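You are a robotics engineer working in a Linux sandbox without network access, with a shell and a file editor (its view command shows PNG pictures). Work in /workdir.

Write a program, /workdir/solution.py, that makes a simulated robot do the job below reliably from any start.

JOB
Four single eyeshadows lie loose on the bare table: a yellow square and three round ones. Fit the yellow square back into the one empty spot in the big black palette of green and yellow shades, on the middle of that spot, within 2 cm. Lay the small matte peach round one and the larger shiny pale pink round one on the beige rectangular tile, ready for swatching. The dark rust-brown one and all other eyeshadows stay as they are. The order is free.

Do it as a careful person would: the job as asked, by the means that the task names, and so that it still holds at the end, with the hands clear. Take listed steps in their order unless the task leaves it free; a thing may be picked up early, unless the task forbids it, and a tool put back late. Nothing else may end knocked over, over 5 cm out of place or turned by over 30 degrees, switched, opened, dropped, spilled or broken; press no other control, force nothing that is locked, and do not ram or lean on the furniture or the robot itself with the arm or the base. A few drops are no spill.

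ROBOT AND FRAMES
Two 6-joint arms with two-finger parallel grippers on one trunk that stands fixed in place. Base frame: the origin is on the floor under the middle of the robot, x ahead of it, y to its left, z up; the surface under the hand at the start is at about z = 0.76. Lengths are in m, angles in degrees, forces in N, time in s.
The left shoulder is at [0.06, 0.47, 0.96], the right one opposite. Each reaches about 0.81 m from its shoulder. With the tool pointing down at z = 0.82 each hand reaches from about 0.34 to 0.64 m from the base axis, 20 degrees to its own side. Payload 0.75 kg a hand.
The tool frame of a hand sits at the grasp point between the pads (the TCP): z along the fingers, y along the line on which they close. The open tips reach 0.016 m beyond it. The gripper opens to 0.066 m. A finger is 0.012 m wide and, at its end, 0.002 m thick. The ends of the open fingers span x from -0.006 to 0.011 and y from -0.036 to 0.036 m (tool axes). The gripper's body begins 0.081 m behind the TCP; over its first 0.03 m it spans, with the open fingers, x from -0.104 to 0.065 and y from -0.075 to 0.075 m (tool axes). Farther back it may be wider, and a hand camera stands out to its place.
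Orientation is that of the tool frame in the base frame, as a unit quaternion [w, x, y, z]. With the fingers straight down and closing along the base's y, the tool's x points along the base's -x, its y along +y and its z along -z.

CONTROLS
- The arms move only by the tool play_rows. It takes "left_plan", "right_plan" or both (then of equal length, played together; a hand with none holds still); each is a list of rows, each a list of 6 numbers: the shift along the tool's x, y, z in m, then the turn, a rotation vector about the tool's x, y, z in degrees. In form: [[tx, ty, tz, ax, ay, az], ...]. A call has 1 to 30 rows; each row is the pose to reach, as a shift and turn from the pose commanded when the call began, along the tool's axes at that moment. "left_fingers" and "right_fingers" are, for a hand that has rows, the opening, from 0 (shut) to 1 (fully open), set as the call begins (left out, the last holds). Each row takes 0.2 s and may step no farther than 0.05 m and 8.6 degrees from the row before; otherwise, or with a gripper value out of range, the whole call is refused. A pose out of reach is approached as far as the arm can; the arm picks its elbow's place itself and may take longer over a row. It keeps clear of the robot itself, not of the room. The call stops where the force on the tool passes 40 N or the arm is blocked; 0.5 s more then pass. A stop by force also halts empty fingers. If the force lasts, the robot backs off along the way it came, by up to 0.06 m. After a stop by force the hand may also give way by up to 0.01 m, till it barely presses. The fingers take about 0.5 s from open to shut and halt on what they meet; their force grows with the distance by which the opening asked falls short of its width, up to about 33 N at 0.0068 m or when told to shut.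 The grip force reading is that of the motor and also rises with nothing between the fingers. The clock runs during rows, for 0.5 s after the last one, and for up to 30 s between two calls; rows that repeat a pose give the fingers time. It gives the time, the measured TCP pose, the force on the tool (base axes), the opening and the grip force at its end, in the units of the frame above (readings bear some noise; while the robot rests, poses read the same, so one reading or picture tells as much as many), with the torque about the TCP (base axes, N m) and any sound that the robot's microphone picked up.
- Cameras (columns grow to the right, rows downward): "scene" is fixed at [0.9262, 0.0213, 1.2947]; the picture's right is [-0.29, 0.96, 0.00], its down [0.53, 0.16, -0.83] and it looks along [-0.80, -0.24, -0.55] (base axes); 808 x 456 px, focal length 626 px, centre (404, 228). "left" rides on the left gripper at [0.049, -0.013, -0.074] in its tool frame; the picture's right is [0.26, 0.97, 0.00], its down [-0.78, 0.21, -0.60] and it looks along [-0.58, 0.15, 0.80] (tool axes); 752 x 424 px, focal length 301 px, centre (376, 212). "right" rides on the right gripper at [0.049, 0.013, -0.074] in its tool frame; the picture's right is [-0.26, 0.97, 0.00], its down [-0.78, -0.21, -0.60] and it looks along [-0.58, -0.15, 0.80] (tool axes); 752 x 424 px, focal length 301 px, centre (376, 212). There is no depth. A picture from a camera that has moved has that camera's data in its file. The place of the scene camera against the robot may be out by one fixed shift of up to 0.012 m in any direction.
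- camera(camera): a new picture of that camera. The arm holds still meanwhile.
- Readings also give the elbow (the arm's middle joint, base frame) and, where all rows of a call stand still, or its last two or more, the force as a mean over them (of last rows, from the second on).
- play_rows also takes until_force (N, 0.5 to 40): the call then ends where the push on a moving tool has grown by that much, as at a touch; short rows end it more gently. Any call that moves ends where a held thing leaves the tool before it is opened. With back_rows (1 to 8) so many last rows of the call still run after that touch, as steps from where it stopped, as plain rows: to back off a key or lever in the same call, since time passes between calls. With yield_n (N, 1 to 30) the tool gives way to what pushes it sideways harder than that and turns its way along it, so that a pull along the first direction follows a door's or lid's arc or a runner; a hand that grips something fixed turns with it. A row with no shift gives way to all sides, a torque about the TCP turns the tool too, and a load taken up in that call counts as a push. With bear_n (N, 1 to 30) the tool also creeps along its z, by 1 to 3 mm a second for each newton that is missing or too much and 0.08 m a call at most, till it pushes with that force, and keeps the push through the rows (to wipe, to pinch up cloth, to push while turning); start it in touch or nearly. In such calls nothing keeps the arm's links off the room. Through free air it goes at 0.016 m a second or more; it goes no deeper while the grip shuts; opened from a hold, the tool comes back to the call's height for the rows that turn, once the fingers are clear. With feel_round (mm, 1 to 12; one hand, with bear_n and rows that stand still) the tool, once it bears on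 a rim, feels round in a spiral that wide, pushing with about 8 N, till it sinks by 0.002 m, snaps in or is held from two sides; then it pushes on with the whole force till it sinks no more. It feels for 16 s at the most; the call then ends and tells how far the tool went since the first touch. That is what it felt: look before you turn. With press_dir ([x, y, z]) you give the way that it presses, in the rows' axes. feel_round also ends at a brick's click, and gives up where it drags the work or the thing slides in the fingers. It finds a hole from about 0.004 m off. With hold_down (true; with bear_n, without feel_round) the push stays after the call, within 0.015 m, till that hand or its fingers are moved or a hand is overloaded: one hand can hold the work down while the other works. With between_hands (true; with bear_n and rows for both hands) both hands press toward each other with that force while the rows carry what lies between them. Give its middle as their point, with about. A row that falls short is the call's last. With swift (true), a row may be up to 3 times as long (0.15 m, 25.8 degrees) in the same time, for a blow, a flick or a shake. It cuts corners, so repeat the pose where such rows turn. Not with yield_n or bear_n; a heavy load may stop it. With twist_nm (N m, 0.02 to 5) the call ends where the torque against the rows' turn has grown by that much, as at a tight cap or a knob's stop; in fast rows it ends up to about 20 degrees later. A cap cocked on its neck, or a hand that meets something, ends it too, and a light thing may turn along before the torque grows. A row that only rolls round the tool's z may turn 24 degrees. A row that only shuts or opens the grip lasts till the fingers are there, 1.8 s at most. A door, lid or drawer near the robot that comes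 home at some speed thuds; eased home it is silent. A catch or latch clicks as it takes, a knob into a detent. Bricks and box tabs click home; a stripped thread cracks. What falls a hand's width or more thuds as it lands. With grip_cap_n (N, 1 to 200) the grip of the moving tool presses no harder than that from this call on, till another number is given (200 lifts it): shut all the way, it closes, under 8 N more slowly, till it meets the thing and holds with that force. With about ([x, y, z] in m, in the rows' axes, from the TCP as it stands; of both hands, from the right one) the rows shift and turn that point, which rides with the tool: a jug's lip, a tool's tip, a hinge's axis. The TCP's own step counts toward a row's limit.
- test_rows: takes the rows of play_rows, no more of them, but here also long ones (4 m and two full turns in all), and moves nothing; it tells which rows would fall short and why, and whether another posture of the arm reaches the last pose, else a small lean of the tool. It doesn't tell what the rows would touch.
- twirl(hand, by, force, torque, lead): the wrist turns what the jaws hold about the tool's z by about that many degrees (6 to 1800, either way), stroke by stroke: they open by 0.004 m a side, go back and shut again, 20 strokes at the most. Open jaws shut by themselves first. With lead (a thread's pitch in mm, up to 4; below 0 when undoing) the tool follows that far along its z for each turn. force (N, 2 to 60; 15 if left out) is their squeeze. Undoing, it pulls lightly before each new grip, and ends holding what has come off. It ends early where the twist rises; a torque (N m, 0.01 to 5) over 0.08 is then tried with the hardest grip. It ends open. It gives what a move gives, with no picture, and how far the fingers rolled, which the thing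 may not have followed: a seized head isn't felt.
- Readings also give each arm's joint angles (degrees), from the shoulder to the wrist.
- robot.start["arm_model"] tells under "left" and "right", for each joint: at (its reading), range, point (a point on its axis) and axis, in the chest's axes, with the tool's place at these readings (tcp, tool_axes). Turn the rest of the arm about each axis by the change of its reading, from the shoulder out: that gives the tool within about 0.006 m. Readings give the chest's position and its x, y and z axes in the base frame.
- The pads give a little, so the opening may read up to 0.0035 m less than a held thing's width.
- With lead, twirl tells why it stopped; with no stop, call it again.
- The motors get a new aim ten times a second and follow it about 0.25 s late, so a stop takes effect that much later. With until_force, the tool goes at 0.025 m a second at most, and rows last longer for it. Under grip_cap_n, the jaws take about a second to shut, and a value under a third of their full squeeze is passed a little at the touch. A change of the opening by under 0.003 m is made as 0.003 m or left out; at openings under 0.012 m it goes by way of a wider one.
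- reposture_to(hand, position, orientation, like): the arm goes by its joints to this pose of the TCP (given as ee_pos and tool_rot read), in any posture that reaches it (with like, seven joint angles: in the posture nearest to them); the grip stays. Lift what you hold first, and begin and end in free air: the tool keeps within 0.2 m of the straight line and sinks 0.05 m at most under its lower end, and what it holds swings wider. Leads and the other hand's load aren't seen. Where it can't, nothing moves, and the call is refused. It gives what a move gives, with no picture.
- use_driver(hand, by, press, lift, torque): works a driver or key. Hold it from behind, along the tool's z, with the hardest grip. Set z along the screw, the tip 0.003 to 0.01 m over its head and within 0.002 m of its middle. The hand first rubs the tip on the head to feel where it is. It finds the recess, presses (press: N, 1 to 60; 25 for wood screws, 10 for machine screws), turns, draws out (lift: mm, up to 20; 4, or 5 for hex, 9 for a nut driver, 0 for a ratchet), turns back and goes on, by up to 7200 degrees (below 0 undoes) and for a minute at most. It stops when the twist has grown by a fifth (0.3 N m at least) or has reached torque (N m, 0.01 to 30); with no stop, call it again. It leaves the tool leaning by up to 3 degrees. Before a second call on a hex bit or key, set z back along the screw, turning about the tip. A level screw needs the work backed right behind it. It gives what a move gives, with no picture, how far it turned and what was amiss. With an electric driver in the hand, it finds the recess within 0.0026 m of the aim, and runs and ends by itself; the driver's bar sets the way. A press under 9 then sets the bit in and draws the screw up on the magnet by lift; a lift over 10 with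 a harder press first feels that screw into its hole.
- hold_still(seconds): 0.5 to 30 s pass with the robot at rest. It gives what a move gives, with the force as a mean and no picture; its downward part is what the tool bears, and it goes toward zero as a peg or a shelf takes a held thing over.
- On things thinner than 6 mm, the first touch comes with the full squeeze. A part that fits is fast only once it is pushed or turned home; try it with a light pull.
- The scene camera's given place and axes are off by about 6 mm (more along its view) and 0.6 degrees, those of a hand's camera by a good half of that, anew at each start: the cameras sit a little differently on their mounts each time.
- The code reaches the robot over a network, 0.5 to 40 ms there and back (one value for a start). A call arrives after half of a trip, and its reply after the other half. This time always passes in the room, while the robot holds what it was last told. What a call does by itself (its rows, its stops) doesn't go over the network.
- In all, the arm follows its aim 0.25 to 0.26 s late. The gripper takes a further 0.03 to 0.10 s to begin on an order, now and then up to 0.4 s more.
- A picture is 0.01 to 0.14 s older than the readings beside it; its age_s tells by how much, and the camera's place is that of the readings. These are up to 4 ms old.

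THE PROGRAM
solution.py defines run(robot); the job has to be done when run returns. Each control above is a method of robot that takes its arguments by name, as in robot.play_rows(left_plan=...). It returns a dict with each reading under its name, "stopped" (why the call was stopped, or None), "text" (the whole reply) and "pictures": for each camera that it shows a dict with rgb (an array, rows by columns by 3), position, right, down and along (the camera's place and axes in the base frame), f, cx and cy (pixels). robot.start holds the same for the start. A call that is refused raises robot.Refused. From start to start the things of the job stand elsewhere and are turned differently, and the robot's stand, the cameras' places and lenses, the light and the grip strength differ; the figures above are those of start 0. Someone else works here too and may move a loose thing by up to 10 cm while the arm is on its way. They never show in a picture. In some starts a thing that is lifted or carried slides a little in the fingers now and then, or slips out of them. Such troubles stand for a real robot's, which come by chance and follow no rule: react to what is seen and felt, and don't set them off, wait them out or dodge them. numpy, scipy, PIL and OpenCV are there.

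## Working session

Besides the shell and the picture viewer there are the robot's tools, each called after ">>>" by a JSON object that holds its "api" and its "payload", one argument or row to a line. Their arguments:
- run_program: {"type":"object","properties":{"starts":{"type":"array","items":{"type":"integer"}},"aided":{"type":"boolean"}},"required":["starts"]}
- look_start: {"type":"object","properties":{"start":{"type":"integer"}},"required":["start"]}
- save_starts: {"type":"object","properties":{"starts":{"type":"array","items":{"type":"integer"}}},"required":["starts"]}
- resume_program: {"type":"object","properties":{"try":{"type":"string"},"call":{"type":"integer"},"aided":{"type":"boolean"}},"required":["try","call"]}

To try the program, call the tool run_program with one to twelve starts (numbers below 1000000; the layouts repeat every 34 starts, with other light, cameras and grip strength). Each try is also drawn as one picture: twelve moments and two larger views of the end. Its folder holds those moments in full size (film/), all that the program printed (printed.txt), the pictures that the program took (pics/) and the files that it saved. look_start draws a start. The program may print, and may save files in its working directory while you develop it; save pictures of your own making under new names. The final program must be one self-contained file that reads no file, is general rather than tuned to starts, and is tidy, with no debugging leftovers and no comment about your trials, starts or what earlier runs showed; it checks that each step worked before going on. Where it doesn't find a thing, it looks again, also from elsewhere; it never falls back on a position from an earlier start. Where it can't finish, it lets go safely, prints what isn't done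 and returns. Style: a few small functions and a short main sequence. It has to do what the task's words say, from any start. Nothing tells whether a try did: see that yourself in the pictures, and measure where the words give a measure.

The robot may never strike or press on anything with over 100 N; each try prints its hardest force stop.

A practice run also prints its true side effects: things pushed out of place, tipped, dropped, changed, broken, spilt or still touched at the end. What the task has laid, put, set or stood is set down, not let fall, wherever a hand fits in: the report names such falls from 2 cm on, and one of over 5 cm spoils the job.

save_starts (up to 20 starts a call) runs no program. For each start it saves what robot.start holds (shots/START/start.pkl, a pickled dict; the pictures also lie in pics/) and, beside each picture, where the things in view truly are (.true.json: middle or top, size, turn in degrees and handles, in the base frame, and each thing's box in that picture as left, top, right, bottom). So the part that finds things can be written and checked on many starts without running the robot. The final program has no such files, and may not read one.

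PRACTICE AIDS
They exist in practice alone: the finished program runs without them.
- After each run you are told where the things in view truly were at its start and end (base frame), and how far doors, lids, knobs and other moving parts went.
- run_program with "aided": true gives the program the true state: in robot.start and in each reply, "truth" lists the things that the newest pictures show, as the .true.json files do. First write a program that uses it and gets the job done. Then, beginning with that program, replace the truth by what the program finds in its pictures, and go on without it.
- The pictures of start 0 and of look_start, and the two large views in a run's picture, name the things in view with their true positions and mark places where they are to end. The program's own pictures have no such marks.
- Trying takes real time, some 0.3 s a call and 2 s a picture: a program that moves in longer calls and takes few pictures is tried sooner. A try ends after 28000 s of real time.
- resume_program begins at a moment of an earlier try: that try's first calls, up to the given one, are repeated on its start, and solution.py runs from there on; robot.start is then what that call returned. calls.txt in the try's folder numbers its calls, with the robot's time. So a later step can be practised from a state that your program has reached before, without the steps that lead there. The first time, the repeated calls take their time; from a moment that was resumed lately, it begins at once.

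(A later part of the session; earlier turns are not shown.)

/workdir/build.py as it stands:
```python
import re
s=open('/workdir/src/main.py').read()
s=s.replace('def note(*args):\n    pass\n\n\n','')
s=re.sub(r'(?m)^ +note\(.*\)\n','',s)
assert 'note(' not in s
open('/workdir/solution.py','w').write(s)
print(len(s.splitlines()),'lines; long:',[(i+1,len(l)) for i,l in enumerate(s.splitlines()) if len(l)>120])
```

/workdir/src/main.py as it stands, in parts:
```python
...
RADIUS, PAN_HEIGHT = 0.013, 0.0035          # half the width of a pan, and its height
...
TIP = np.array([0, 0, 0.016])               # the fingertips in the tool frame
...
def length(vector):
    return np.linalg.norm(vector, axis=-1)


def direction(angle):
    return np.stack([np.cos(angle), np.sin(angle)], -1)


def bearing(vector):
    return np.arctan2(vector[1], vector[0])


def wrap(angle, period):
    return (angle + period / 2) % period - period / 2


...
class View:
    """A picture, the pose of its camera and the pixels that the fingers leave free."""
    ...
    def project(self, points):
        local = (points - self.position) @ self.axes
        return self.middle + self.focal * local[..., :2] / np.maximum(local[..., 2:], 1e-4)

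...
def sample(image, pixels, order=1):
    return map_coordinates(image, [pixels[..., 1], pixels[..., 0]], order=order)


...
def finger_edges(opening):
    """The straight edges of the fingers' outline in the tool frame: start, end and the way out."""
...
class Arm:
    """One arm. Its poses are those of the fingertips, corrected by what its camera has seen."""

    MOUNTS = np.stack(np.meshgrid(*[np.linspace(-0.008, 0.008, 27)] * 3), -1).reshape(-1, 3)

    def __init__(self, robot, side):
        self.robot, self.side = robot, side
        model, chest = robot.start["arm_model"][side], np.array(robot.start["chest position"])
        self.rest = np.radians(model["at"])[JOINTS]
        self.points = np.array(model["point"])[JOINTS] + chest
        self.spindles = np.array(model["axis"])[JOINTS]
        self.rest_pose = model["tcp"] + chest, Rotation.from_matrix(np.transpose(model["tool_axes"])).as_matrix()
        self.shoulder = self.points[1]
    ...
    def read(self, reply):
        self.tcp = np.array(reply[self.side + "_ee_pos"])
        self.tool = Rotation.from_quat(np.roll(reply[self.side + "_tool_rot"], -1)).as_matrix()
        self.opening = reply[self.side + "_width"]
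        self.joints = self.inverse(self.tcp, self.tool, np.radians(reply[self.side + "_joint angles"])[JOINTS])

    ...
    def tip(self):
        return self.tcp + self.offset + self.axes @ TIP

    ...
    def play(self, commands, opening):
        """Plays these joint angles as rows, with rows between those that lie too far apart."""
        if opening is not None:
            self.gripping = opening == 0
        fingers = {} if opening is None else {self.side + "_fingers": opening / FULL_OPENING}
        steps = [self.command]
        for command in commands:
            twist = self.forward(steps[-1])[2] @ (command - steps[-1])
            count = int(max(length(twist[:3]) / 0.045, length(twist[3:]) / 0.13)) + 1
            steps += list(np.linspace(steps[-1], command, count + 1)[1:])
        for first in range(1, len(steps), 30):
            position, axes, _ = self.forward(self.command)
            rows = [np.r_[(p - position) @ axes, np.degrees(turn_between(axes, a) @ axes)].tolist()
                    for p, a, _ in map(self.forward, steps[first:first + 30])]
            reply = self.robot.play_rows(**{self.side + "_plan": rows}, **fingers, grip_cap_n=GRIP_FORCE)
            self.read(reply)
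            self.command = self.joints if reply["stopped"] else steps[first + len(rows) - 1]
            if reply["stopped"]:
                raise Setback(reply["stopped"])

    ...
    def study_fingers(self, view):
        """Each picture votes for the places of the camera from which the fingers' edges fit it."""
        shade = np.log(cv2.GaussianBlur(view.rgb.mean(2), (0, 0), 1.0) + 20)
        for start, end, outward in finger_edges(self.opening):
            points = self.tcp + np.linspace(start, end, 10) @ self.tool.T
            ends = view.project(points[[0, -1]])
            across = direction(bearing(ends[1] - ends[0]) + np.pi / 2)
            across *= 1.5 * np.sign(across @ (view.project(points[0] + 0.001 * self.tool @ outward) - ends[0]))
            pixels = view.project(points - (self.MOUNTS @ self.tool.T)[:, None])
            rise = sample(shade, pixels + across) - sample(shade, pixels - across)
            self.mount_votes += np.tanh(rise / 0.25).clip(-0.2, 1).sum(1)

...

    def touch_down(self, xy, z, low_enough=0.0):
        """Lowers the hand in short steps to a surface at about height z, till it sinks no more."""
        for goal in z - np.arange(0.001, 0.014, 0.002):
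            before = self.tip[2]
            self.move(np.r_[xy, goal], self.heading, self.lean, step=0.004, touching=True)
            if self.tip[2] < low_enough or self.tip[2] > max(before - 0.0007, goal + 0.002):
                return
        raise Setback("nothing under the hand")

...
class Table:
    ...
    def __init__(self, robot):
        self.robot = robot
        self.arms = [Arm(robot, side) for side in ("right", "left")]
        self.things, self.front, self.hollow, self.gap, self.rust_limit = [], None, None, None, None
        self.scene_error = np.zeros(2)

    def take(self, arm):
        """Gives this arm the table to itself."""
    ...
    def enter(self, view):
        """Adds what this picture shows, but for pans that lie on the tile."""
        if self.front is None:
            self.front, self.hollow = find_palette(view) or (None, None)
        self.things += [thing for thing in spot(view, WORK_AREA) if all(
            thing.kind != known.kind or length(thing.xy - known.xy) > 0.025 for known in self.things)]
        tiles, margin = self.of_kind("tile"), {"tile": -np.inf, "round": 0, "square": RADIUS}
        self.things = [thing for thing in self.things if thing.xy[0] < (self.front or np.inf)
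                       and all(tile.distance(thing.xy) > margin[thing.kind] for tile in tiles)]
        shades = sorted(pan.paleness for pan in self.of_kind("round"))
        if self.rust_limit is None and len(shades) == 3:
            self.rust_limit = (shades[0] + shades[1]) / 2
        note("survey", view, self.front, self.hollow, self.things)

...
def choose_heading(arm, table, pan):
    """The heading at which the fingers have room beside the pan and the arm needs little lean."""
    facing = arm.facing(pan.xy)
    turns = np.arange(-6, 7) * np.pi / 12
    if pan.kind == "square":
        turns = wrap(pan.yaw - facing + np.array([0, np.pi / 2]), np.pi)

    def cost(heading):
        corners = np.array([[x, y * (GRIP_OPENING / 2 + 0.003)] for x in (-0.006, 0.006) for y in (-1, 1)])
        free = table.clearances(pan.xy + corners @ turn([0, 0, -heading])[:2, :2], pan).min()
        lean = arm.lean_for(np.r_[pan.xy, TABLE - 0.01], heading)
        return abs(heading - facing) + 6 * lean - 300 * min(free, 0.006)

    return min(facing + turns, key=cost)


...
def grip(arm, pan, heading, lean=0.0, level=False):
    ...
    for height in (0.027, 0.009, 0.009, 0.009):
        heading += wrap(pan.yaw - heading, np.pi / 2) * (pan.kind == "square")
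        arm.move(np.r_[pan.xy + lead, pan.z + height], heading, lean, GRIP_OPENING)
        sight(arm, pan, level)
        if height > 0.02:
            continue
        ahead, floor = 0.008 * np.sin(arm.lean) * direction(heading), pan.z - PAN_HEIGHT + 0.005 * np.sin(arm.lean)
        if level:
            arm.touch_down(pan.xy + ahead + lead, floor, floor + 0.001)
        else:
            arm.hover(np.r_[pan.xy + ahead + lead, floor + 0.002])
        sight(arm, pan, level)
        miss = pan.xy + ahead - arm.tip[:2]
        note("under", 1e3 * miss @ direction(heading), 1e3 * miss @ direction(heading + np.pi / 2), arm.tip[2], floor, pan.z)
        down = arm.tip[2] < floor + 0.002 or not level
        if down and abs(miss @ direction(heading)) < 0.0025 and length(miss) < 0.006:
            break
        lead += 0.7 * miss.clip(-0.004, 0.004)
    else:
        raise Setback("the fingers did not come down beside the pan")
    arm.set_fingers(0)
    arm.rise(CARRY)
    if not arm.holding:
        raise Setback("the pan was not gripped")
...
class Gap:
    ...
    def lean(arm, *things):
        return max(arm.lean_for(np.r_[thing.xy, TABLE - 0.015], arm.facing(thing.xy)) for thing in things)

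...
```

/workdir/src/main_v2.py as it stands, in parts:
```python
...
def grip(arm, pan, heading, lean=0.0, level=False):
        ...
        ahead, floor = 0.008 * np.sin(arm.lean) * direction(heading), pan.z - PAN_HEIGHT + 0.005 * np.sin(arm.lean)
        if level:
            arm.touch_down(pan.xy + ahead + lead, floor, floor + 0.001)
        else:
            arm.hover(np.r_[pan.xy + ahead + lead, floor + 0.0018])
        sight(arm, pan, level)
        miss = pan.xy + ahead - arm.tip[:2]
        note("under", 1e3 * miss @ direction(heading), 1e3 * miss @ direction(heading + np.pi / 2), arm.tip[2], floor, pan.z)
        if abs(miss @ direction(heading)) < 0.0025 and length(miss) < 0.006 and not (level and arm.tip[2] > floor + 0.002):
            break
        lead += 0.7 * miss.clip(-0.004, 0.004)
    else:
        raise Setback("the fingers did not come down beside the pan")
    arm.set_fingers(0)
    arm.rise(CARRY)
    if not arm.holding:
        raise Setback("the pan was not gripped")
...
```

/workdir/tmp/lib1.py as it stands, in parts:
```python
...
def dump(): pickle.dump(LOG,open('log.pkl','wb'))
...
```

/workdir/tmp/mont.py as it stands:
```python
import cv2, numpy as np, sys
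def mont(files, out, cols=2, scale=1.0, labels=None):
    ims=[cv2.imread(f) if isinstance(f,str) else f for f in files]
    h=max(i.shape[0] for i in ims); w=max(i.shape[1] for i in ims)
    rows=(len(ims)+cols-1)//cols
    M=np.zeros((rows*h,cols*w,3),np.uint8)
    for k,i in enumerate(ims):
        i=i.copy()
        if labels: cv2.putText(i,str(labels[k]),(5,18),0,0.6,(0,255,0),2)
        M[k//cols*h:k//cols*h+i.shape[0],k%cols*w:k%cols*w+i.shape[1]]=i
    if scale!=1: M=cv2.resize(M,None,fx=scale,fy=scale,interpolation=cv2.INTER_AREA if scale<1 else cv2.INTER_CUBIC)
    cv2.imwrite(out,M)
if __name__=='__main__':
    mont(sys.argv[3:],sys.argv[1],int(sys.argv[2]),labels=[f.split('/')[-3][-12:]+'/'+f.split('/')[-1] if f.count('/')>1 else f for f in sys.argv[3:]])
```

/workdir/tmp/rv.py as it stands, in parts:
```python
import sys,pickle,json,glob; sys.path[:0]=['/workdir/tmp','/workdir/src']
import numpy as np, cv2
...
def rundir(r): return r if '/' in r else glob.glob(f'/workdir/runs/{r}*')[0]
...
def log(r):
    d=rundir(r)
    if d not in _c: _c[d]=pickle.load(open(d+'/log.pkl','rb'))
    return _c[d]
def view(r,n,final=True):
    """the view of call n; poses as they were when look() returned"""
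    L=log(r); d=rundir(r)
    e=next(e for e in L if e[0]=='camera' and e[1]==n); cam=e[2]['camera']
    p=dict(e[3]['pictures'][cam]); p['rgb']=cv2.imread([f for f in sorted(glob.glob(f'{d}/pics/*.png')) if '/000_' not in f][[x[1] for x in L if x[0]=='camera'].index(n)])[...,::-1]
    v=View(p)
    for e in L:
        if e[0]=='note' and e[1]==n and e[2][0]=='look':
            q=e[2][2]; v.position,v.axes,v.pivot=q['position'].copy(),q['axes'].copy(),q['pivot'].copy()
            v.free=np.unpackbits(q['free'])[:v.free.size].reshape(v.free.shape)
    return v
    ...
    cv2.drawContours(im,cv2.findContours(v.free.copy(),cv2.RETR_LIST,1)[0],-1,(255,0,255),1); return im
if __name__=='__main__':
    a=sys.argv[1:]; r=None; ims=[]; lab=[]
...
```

View /workdir/tmp/a.png

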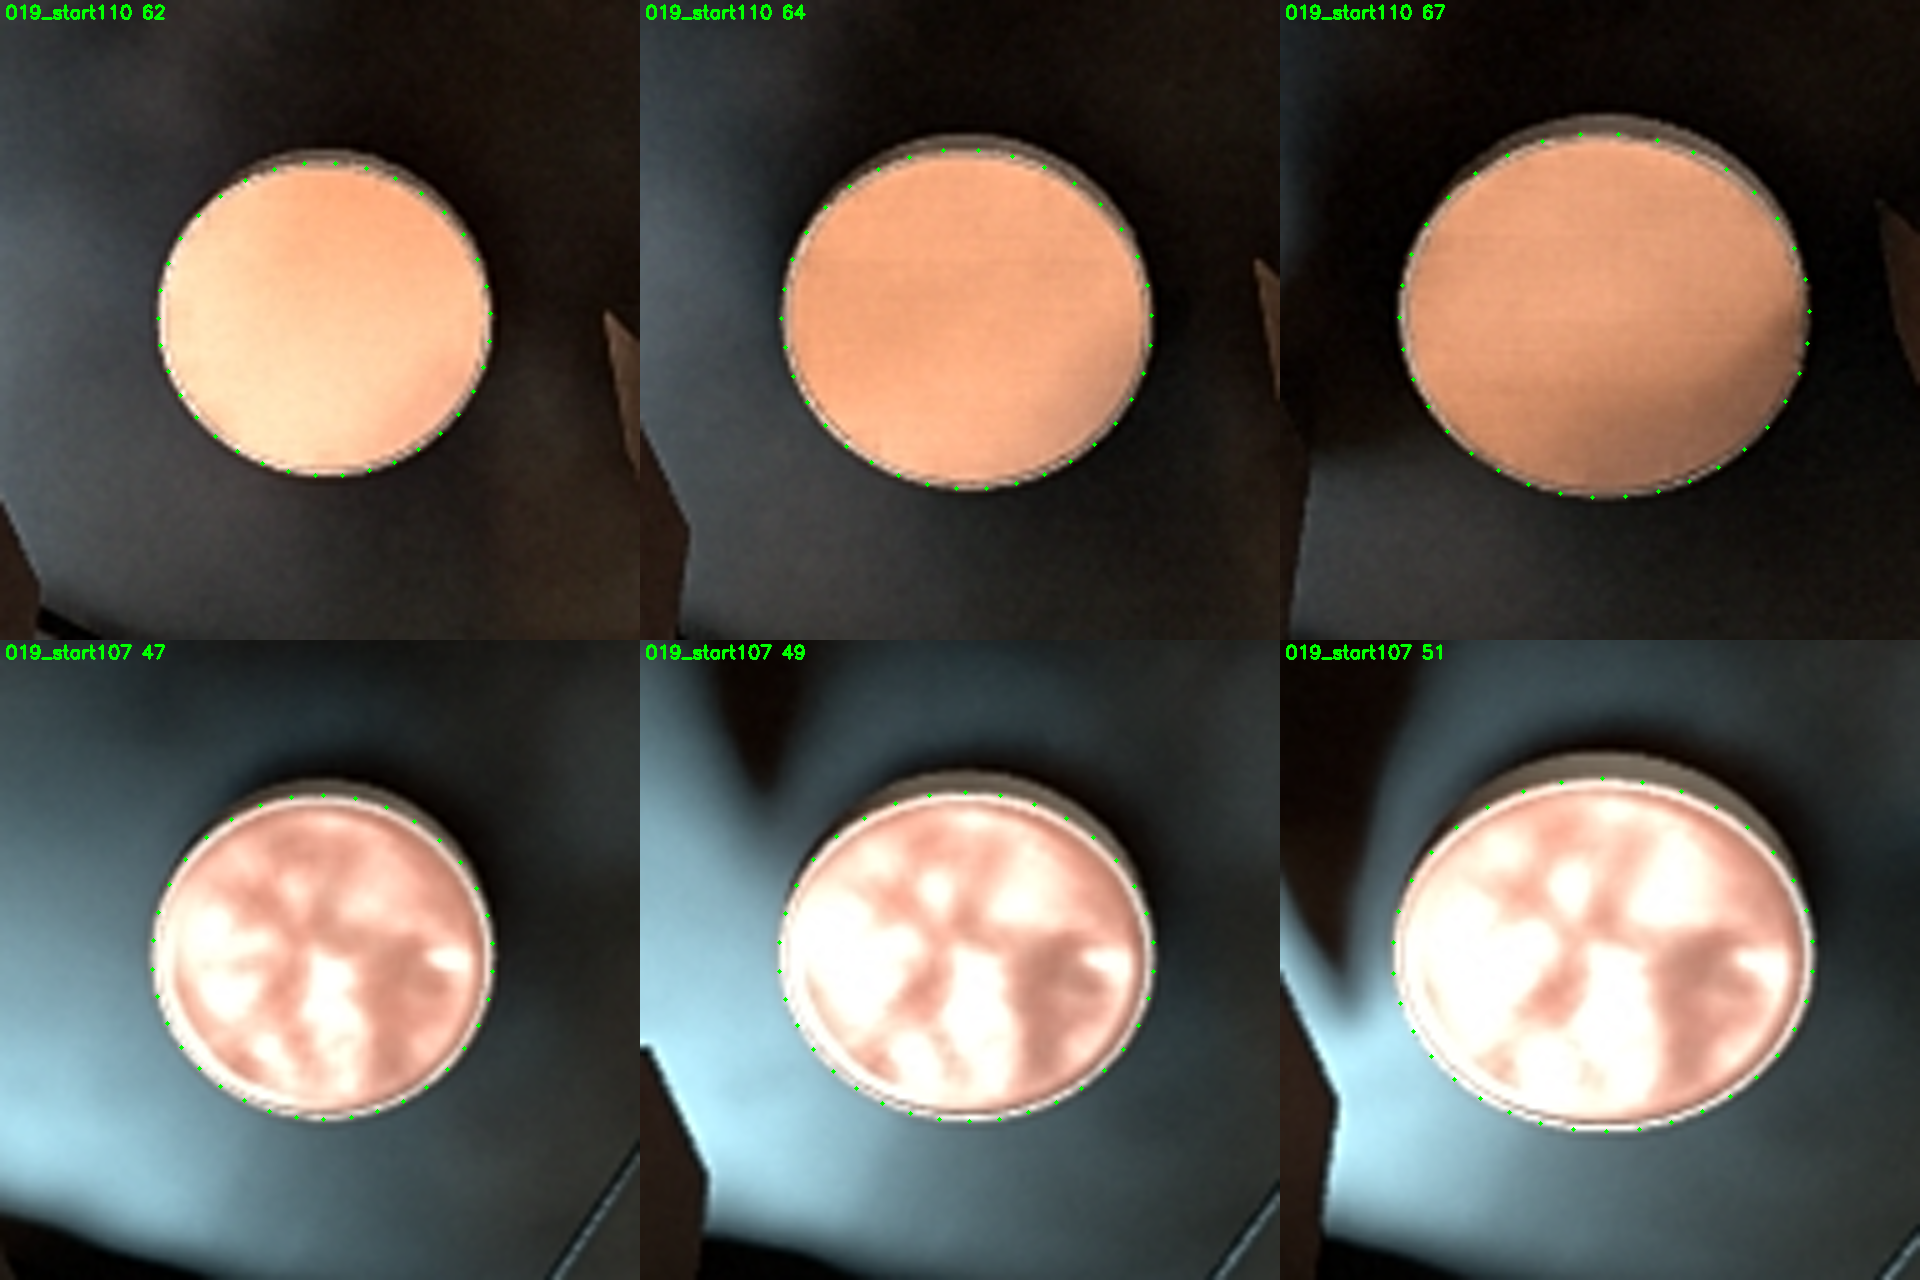

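```bash
cd /workdir && grep " look " runs/019_start110/log.txt | head -34 | cut -c1-90; echo; grep " look " runs/019_start107/log.txt | head -28 | cut -c1-90; grep "under" runs/019_start110/log.txt | head -4;  grep "under" runs/019_start107/log.txt | head -4
```

```text
  5   11.3 look right view [-2.5343  2.4481  1.0918]
  7   13.2 look right view [-2.4964  2.4609  0.9136]
  9   17.2 look right view [-2.4466  2.4597  1.2682]
 11   18.9 look right view [-2.4289  2.4485  1.3623]
 13   20.1 look right view [-2.4429  2.4383  1.3393]
 15   21.9 look right view [-2.435   2.3863  1.4142]
 20   30.6 look right view [-2.435   2.3863  1.4142]
 22   32.0 look right view [-2.435   2.3863  1.4142]
 24   33.3 look right view [-2.435   2.3863  1.4142]
 26   34.6 look right view [-2.435   2.3863  1.4142]
 30   38.8 look right view [-2.4551  2.4569  1.2976]
 34   47.5 look right view [-2.4541  2.4572  1.2936]
 36   49.2 look right view [-2.424   2.4239  1.4337]
 38   50.9 look right view [-2.2341  2.2838  1.3729]
 40   52.2 look right view [-2.2487  2.1212  1.5111]
 42   53.9 look right view [-2.3363  2.0095  1.7234]
 47   60.7 look right view [-2.3363  2.0095  1.7234]
 49   61.7 look right view [-2.3363  2.0095  1.7234]
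 52   64.0 look right view [-2.3363  2.0095  1.7234]
 58   75.8 look right view [-2.3156  2.0341  1.6718]
 60   78.2 look right view [-2.1647  2.1835  1.4321]
 62   79.9 look right view [-2.4366  1.8828  2.2488]
 64   81.1 look right view [-4.1935  0.1142  7.1283]
 67   84.4 look right view [-4.2047  0.103   7.168 ]
 69   85.5 look right view [-4.2271  0.0806  7.2057]
 72   88.6 look right view [-4.2552  0.0525  7.267 ]
 74   89.7 look right view [-3.8951  0.4126  6.4942]
 77   92.4 look right view [-4.0133  0.2944  6.7408]
 82  102.8 look right view [-4.0425  0.2652  6.7746]
 84  105.2 look right view [-4.284   0.0237  7.3268]
 86  106.8 look right view [-4.2946  0.013   7.3462]
 88  107.9 look right view [-4.2962  0.0115  7.3485]
 95  121.1 look right view [-4.3062  0.0015  7.3716]
 97  123.5 look right view [-4.3075  0.0002  7.3812]

  5   12.1 look right view [-7.9938  1.2318  5.6054]
  7   14.4 look right view [-7.9999  1.2308  4.3407]
  9   18.3 look right view [-8.      1.231   3.7863]
 11   19.9 look right view [-8.      1.231   3.6894]
 16   29.4 look right view [-8.      1.2308  3.6877]
 18   31.4 look right view [-8.      1.2308  3.6934]
 20   35.4 look right view [-8.      1.2308  3.6902]
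 22   37.1 look right view [-8.      1.2422  3.6623]
 24   38.3 look right view [-7.9999  1.8372  2.7566]
 26   40.1 look right view [-7.9999  2.3483  1.9745]
 31   49.1 look right view [-7.9999  2.3483  1.9745]
 33   50.5 look right view [-7.9999  2.3483  1.9745]
 35   51.8 look right view [-7.9999  2.3483  1.9745]
 39   55.9 look right view [-8.      2.3973  1.9243]
 43   66.4 look right view [-8.      2.4293  1.8795]
 45   68.9 look right view [-8.      2.4423  1.8649]
 47   70.6 look right view [-8.      2.4363  1.8697]
 49   71.8 look right view [-8.      2.442   1.8158]
 51   73.5 look right view [-8.      2.4444  1.7963]
 58   88.0 look right view [-8.      2.4351  1.8021]
 60   90.6 look right view [-8.      2.4422  1.8143]
 62   92.2 look right view [-8.      2.4379  1.7905]
 64   93.3 look right view [-8.      2.4355  1.6734]
 66   95.1 look right view [-8.      2.4459  1.5174]
 73  109.7 look right view [-8.      2.4552  1.3643]
 75  112.2 look right view [-8.      2.4569  1.3403]
 77  113.8 look right view [-8.      2.4588  1.2901]
 79  114.9 look right view [-8.      2.4593  1.2719]
 15   21.9 under -0.7936 0.4365 0.7603 0.7600 0.7635
 42   53.9 under -1.1628 -0.0260 0.7601 0.7600 0.7635
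 67   84.4 under 0.1496 0.4502 0.7658 0.7600 0.7635
 72   88.6 under -1.1958 -0.1587 0.7658 0.7600 0.7635
 26   40.1 under -0.4603 1.5504 0.7578 0.7600 0.7635
 51   73.5 under -0.5370 0.3473 0.7598 0.7607 0.7635
 66   95.1 under 0.2911 -0.4610 0.7604 0.7607 0.7635
 81  116.6 under 0.4667 -0.2309 0.7597 0.7607 0.7635
```

```bash
cd /workdir && cat > tmp/fing.py <<'EOF'
import sys; sys.path[:0]=['/workdir/tmp','/workdir/src']
from rv import *
def raw(r,n):
    L=log(r); d=rundir(r)
    e=next(e for e in L if e[0]=='camera' and e[1]==n); cam=e[2]['camera']
    p=dict(e[3]['pictures'][cam]); p['rgb']=cv2.imread([f for f in sorted(glob.glob(f'{d}/pics/*.png')) if '/000_' not in f][[x[1] for x in L if x[0]=='camera'].index(n)])[...,::-1]
    rep=[x for x in L if x[0]=='play_rows' and x[1]<n and cam+'_plan' in x[2]][-1][3]
    tcp=np.array(rep[cam+'_ee_pos']); tool=Rotation.from_quat(np.roll(rep[cam+'_tool_rot'],-1)).as_matrix()
    return View(p),tcp,tool,rep[cam+'_width'],cam
def draw(r,n,mounts):
    v,tcp,tool,w,cam=raw(r,n); S=3
    im=(255*(v.rgb/255)**0.55).astype(np.uint8)[...,::-1]
    c=v.project(tcp+tool@TIP).astype(int); x0,y0=max(c[0]-150,0),max(c[1]-50,0)
    im=cv2.resize(im[y0:y0+170,x0:x0+300],None,fx=S,fy=S,interpolation=cv2.INTER_CUBIC)
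    for m,col in zip(mounts,[(0,255,0),(0,0,255),(255,255,0)]):
        for s,e,o in finger_edges(w):
            for p in v.project(tcp+(np.linspace(s,e,10)-np.array(m)/1e3)@tool.T):
                cv2.circle(im,tuple(((p-[x0,y0]+0.5)*S).astype(int)),2,col,-1)
    return im
if __name__=='__main__':
    ims=[draw('019_start110',n,[[-2.4,2.4,1.4],[-4.3,0,7.4]]) for n in (15,42,64,84)]+[draw('019_start107',n,[[-8,2.4,1.5],[-9.5,1,4.5]]) for n in (7,26,51,60)]
    mont(ims,'/workdir/tmp/a.png',2)
EOF
python tmp/fing.py
```

```text
(no output)
```

View /workdir/tmp/a.png

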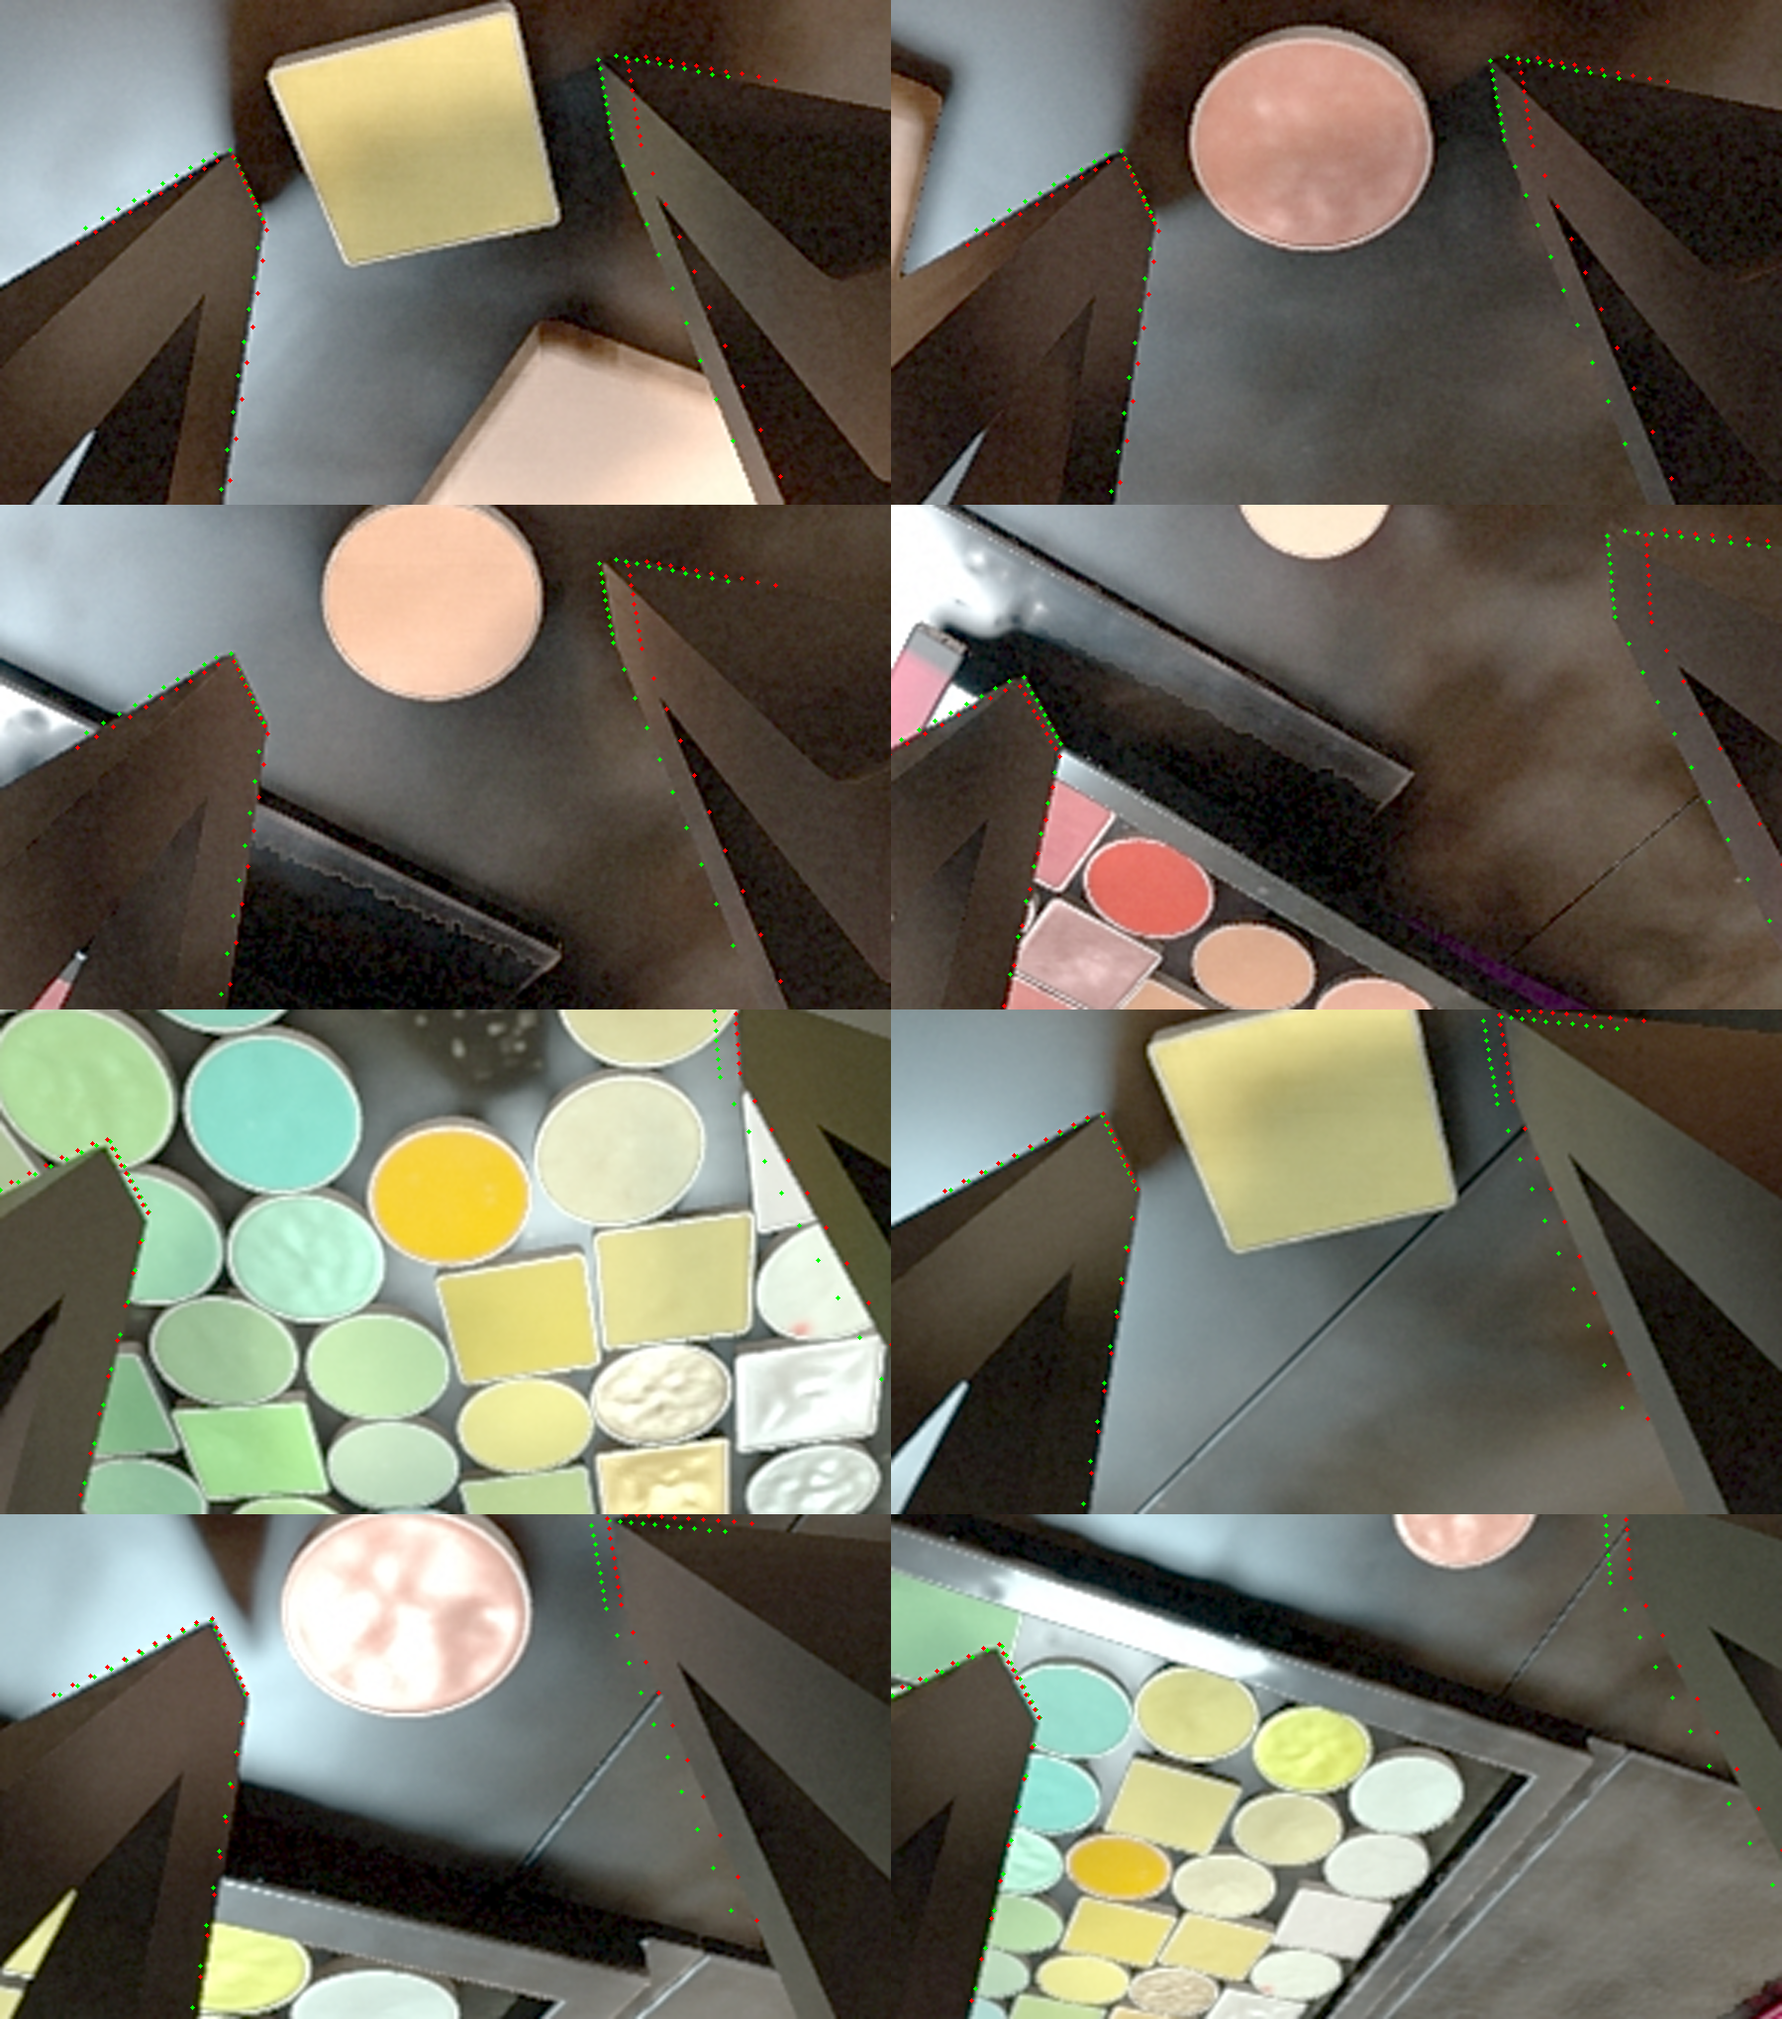

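```bash
cd /workdir && cat > tmp/mnt.py <<'EOF'
import sys,time; sys.path[:0]=['/workdir/tmp','/workdir/src']
from fing import *
G=np.mgrid[-22:23,-22:23,-22:23].reshape(3,-1).T*0.0006; G=G[length(G)<0.0135]
def votes(v,tcp,tool,w):
    shade=cv2.GaussianBlur(v.rgb.mean(2),(0,0),1.0); out=np.zeros((3,len(G)))
    for start,end,outward in finger_edges(w):
        points=tcp+np.linspace(start,end,10)@tool.T
        ends=v.project(points[[0,-1]])
        across=direction(bearing(ends[1]-ends[0])+np.pi/2)
        across*=1.5*np.sign(across@(v.project(points[0]+0.001*tool@outward)-ends[0]))
        px=v.project(points-(G@tool.T)[:,None])
        a,b=sample(shade,px+across),sample(shade,px-across)
        out[0]+=np.tanh(np.log((a+20)/(b+20))/0.25).clip(-0.2,1).sum(1)
        out[1]+=np.tanh((a-b)/60).clip(-0.2,1).sum(1)
        out[2]+=np.sqrt((a-b).clip(0)/100).sum(1)*0+ (np.tanh((a-b)/80).clip(0)).sum(1)
    return out
def est(V):
    V=V-0.5*(length(G)/0.01)**2; w=np.exp((V-V.max())/2); return 1e3*(w@G)/w.sum()
def one(d):
    L=log(d); res={}
    for e in L:
        if e[0]=='camera' and e[2]['camera']!='scene':
            try: v,tcp,tool,w,cam=raw(d,e[1])
            except IndexError: continue
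            if w>0.032 and len(res.setdefault(cam,[]))<16: res[cam].append(votes(v,tcp,tool,w).astype(np.float32))
    return d,res
if __name__=='__main__':
    from multiprocessing import Pool
    np.set_printoptions(precision=1,suppress=True)
    ds=sorted(glob.glob('/workdir/runs/01[459]_start*'))
    t=time.time(); R=Pool(2).map(one,ds); pickle.dump(R,open('/workdir/tmp/mnt.pkl','wb')); print(time.time()-t,len(G))
    for d,res in R:
        for cam,V in res.items():
            C=np.cumsum(V,0); n=len(C)
            print(d.split('/')[-1],cam[0],n,'old',est(C[min(3,n-1),0]),est(C[-1,0]),'| lin',est(C[min(1,n-1),1]),est(C[min(4,n-1),1]),est(C[-1,1]))
EOF
python tmp/mnt.py
```

```text
88.4780855178833 47833
014_start10 r 16 old [-4.8 -1.2 -1.6] [-4.8 -1.2 -1.8] | lin [-4.8 -1.2 -1.8] [-4.8 -1.2 -1.7] [-4.8 -1.2 -1.8]
014_start13 r 16 old [0.6 2.4 3.1] [0.6 3.  2.8] | lin [0.7 2.9 2.8] [0.6 2.5 3. ] [0.6 3.  2.5]
014_start13 l 2 old [-5.2  1.6  2.3] [-5.2  1.6  2.3] | lin [-5.1  1.5  1.7] [-5.1  1.5  1.7] [-5.1  1.5  1.7]
014_start15 r 16 old [-1.2 -0.6 -3.6] [-1.4 -0.6 -3.5] | lin [-1.3 -0.6 -2.7] [-1.2 -0.6 -3.6] [-1.2 -0.6 -3.7]
014_start18 r 16 old [-4.1  1.8  4.2] [-4.2  1.8  4.2] | lin [-3.8  1.8  3.4] [-4.2  1.8  4.2] [-4.2  1.8  4.2]
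014_start20 r 16 old [-1.7  1.8 -4.2] [-1.8  1.8 -3.7] | lin [-1.6  1.8 -4.6] [-1.6  1.8 -4.4] [-1.8  1.8 -4.2]
014_start20 l 5 old [-3.6 -2.4  1. ] [-3.6 -2.4  1. ] | lin [-3.9 -2.   1.9] [-3.6 -2.4  0.8] [-3.6 -2.4  0.8]
014_start21 r 16 old [-4.9  1.8  2.1] [-4.8  1.8  1.8] | lin [-4.8  1.8  2.6] [-4.8  1.8  2.3] [-4.8  1.8  2.2]
014_start25 r 16 old [-3.6  3.6  5.7] [-3.6  3.6  6.1] | lin [-3.7  3.6  5.5] [-3.6  3.6  5.6] [-3.6  3.6  6. ]
014_start26 r 16 old [-0.6  3.   3.9] [-0.6  3.   3.6] | lin [-0.5  3.   3.7] [-0.6  3.   3.8] [-0.6  3.   3.6]
014_start27 r 16 old [ 2.1 -0.6 -2. ] [ 1.8 -0.6 -1.2] | lin [ 1.9 -0.6 -2.4] [ 1.8 -0.6 -1.9] [ 1.8 -0.6 -1.4]
014_start31 r 16 old [-2.4  1.2  3.1] [-2.4  1.2  3.1] | lin [-2.4  1.2  3.2] [-2.4  1.2  3.1] [-2.4  1.2  3.1]
014_start31 l 6 old [-7.8  2.9  3.8] [-8.9  2.2  6.3] | lin [-7.5  2.9  3.4] [-7.8  2.6  3.5] [-8.3  2.4  4.8]
014_start34 r 16 old [ 1.1  0.2 -8.5] [ 0.6  0.  -8.4] | lin [ 1.2  0.4 -9. ] [ 1.2  0.6 -9.2] [ 1.2  0.6 -9.6]
014_start6 r 16 old [-0.6 -2.4 -3. ] [-0.6 -2.4 -3. ] | lin [-0.6 -2.4 -3. ] [-0.6 -2.4 -3. ] [-0.6 -2.4 -3. ]
015_start13 r 16 old [0.6 2.4 3.6] [0.6 3.  3. ] | lin [0.6 2.5 3.1] [0.6 2.9 2.9] [0.6 3.  2.8]
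015_start17 r 16 old [-6.7  0.   4. ] [-7.2 -0.   4.1] | lin [-6.6  0.6  3.3] [-6.6  0.6  3.2] [-6.6  0.   3.6]
015_start21 r 16 old [-4.9  1.7  2.4] [-4.8  1.8  2.4] | lin [-4.8  1.8  2.4] [-4.8  1.8  2.3] [-4.8  1.8  2.4]
015_start23 r 15 old [-3.7  1.8  0.8] [-4.2  1.8  1.2] | lin [-4.   1.8  1. ] [-3.6  1.8  0.6] [-4.1  1.8  1.1]
015_start23 l 5 old [-4.1 -1.7  3. ] [-4.1 -1.7  3. ] | lin [-4.1 -1.7  2.8] [-4.2 -1.8  2.8] [-4.2 -1.8  2.8]
015_start24 r 16 old [-3.  -0.6  5.9] [-3.6 -0.6  6.1] | lin [-3.  -0.6  5.5] [-3.  -0.6  5.6] [-3.  -0.6  5.4]
015_start28 r 16 old [ 0.6 -0.  -4.5] [ 0.7 -0.  -4.1] | lin [ 0.6 -0.  -4.6] [ 0.8 -0.  -4.8] [ 1.1  0.  -4.7]
015_start30 r 16 old [ 2.2  3.4 -6.4] [ 1.8  3.  -5.8] | lin [ 2.4  3.1 -6.6] [ 2.4  3.6 -7. ] [ 1.8  3.  -6. ]
015_start32 r 16 old [-1.5 -1.8 -0.8] [-1.8 -1.8  0.1] | lin [-1.2 -1.8 -1.6] [-1.2 -1.8 -1.8] [-1.8 -1.8 -0.1]
015_start33 r 16 old [-1.2 -4.2 -6.7] [-0.6 -4.2 -7.2] | lin [-1.2 -4.2 -7. ] [-1.1 -4.2 -6.8] [-0.6 -4.2 -7.2]
015_start4 r 16 old [-1.8 -0.6 -5.5] [-1.8 -0.6 -5.8] | lin [-1.5 -0.1 -6.2] [-1.8 -0.6 -5.6] [-1.8 -0.6 -6. ]
019_start107 r 16 old [-9.   1.2  4.3] [-9.5  0.7  5.4] | lin [-9.   1.2  4.8] [-9.   1.2  4.5] [-9.   1.2  4.2]
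019_start110 r 16 old [-2.3  2.3  1.5] [-3.8  0.4  6.4] | lin [-2.4  2.4  1.2] [-2.4  2.4  1.3] [-1.8  2.4  0.7]
```

```bash
cd /workdir && python - <<'EOF'
s=open('src/main.py').read()
def rep(a,b):
    global s
    assert s.count(a)==1,(s.count(a),a)
    s=s.replace(a,b)
rep('''    MOUNTS = np.stack(np.meshgrid(*[np.linspace(-0.008, 0.008, 27)] * 3), -1).reshape(-1, 3)
''','''    MOUNTS = np.mgrid[-25:26, -25:26, -25:26].reshape(3, -1).T * 0.0006     # where the camera may sit
    MOUNTS = MOUNTS[length(MOUNTS) < 0.015]
''')
rep('''        shade = np.log(cv2.GaussianBlur(view.rgb.mean(2), (0, 0), 1.0) + 20)
''','''        shade = cv2.GaussianBlur(view.rgb.mean(2), (0, 0), 1.0)
''')
rep('np.tanh(rise / 0.25).clip(-0.2, 1)','np.tanh(rise / 60).clip(-0.2, 1)')
rep('''    def touch_down(self, xy, z, low_enough=0.0):
''','''    def relax(self):
        self.play([self.joints + self.sag], None)

    def touch_down(self, xy, z):
''')
rep('''            if self.tip[2] < low_enough or self.tip[2] > max(before - 0.0007, goal + 0.002):
                return
''','''            if self.tip[2] > max(before - 0.0007, goal + 0.002):
                return self.relax()
''')
rep('''touching=True)
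        self.play([self.joints + self.sag], None)
''','''touching=True)
        self.relax()
''')
rep('''            arm.touch_down(pan.xy + ahead + lead, floor, floor + 0.001)
''','''            arm.touch_down(pan.xy + ahead + lead, floor)
''')
rep('''        down = arm.tip[2] < floor + 0.002 or not level
        if down and abs(miss''','''        if abs(miss''')
rep('''"square": RADIUS}''','''"square": 1.3 * RADIUS}''')
rep('''        self.scene_error = np.zeros(2)
''','''        self.scene_error = np.zeros(2)
        self.grips = []                     # the place and heading of each grip so far
''')
rep('''    """The heading at which the fingers have room beside the pan and the arm needs little lean."""''',
    '''    """A heading with room for the fingers, little lean of the hand, and no failed grip behind it."""''')
rep('''        return abs(heading - facing) + 6 * lean - 300 * min(free, 0.006)

    return min(facing + turns, key=cost)
''','''        tried = sum(length(xy - pan.xy) < 0.012 and abs(wrap(old - heading, np.pi)) < 0.4 for xy, old in table.grips)
        return abs(heading - facing) + 6 * lean - 300 * min(free, 0.006) + 0.45 * tried

    table.grips.append((pan.xy, min(facing + turns, key=cost)))
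    return table.grips[-1][1]
''')
open('src/main.py','w').write(s)
EOF
python build.py; cat src/main.py src/debug.py > solution.py
```

```text
1055 lines; long: []
```

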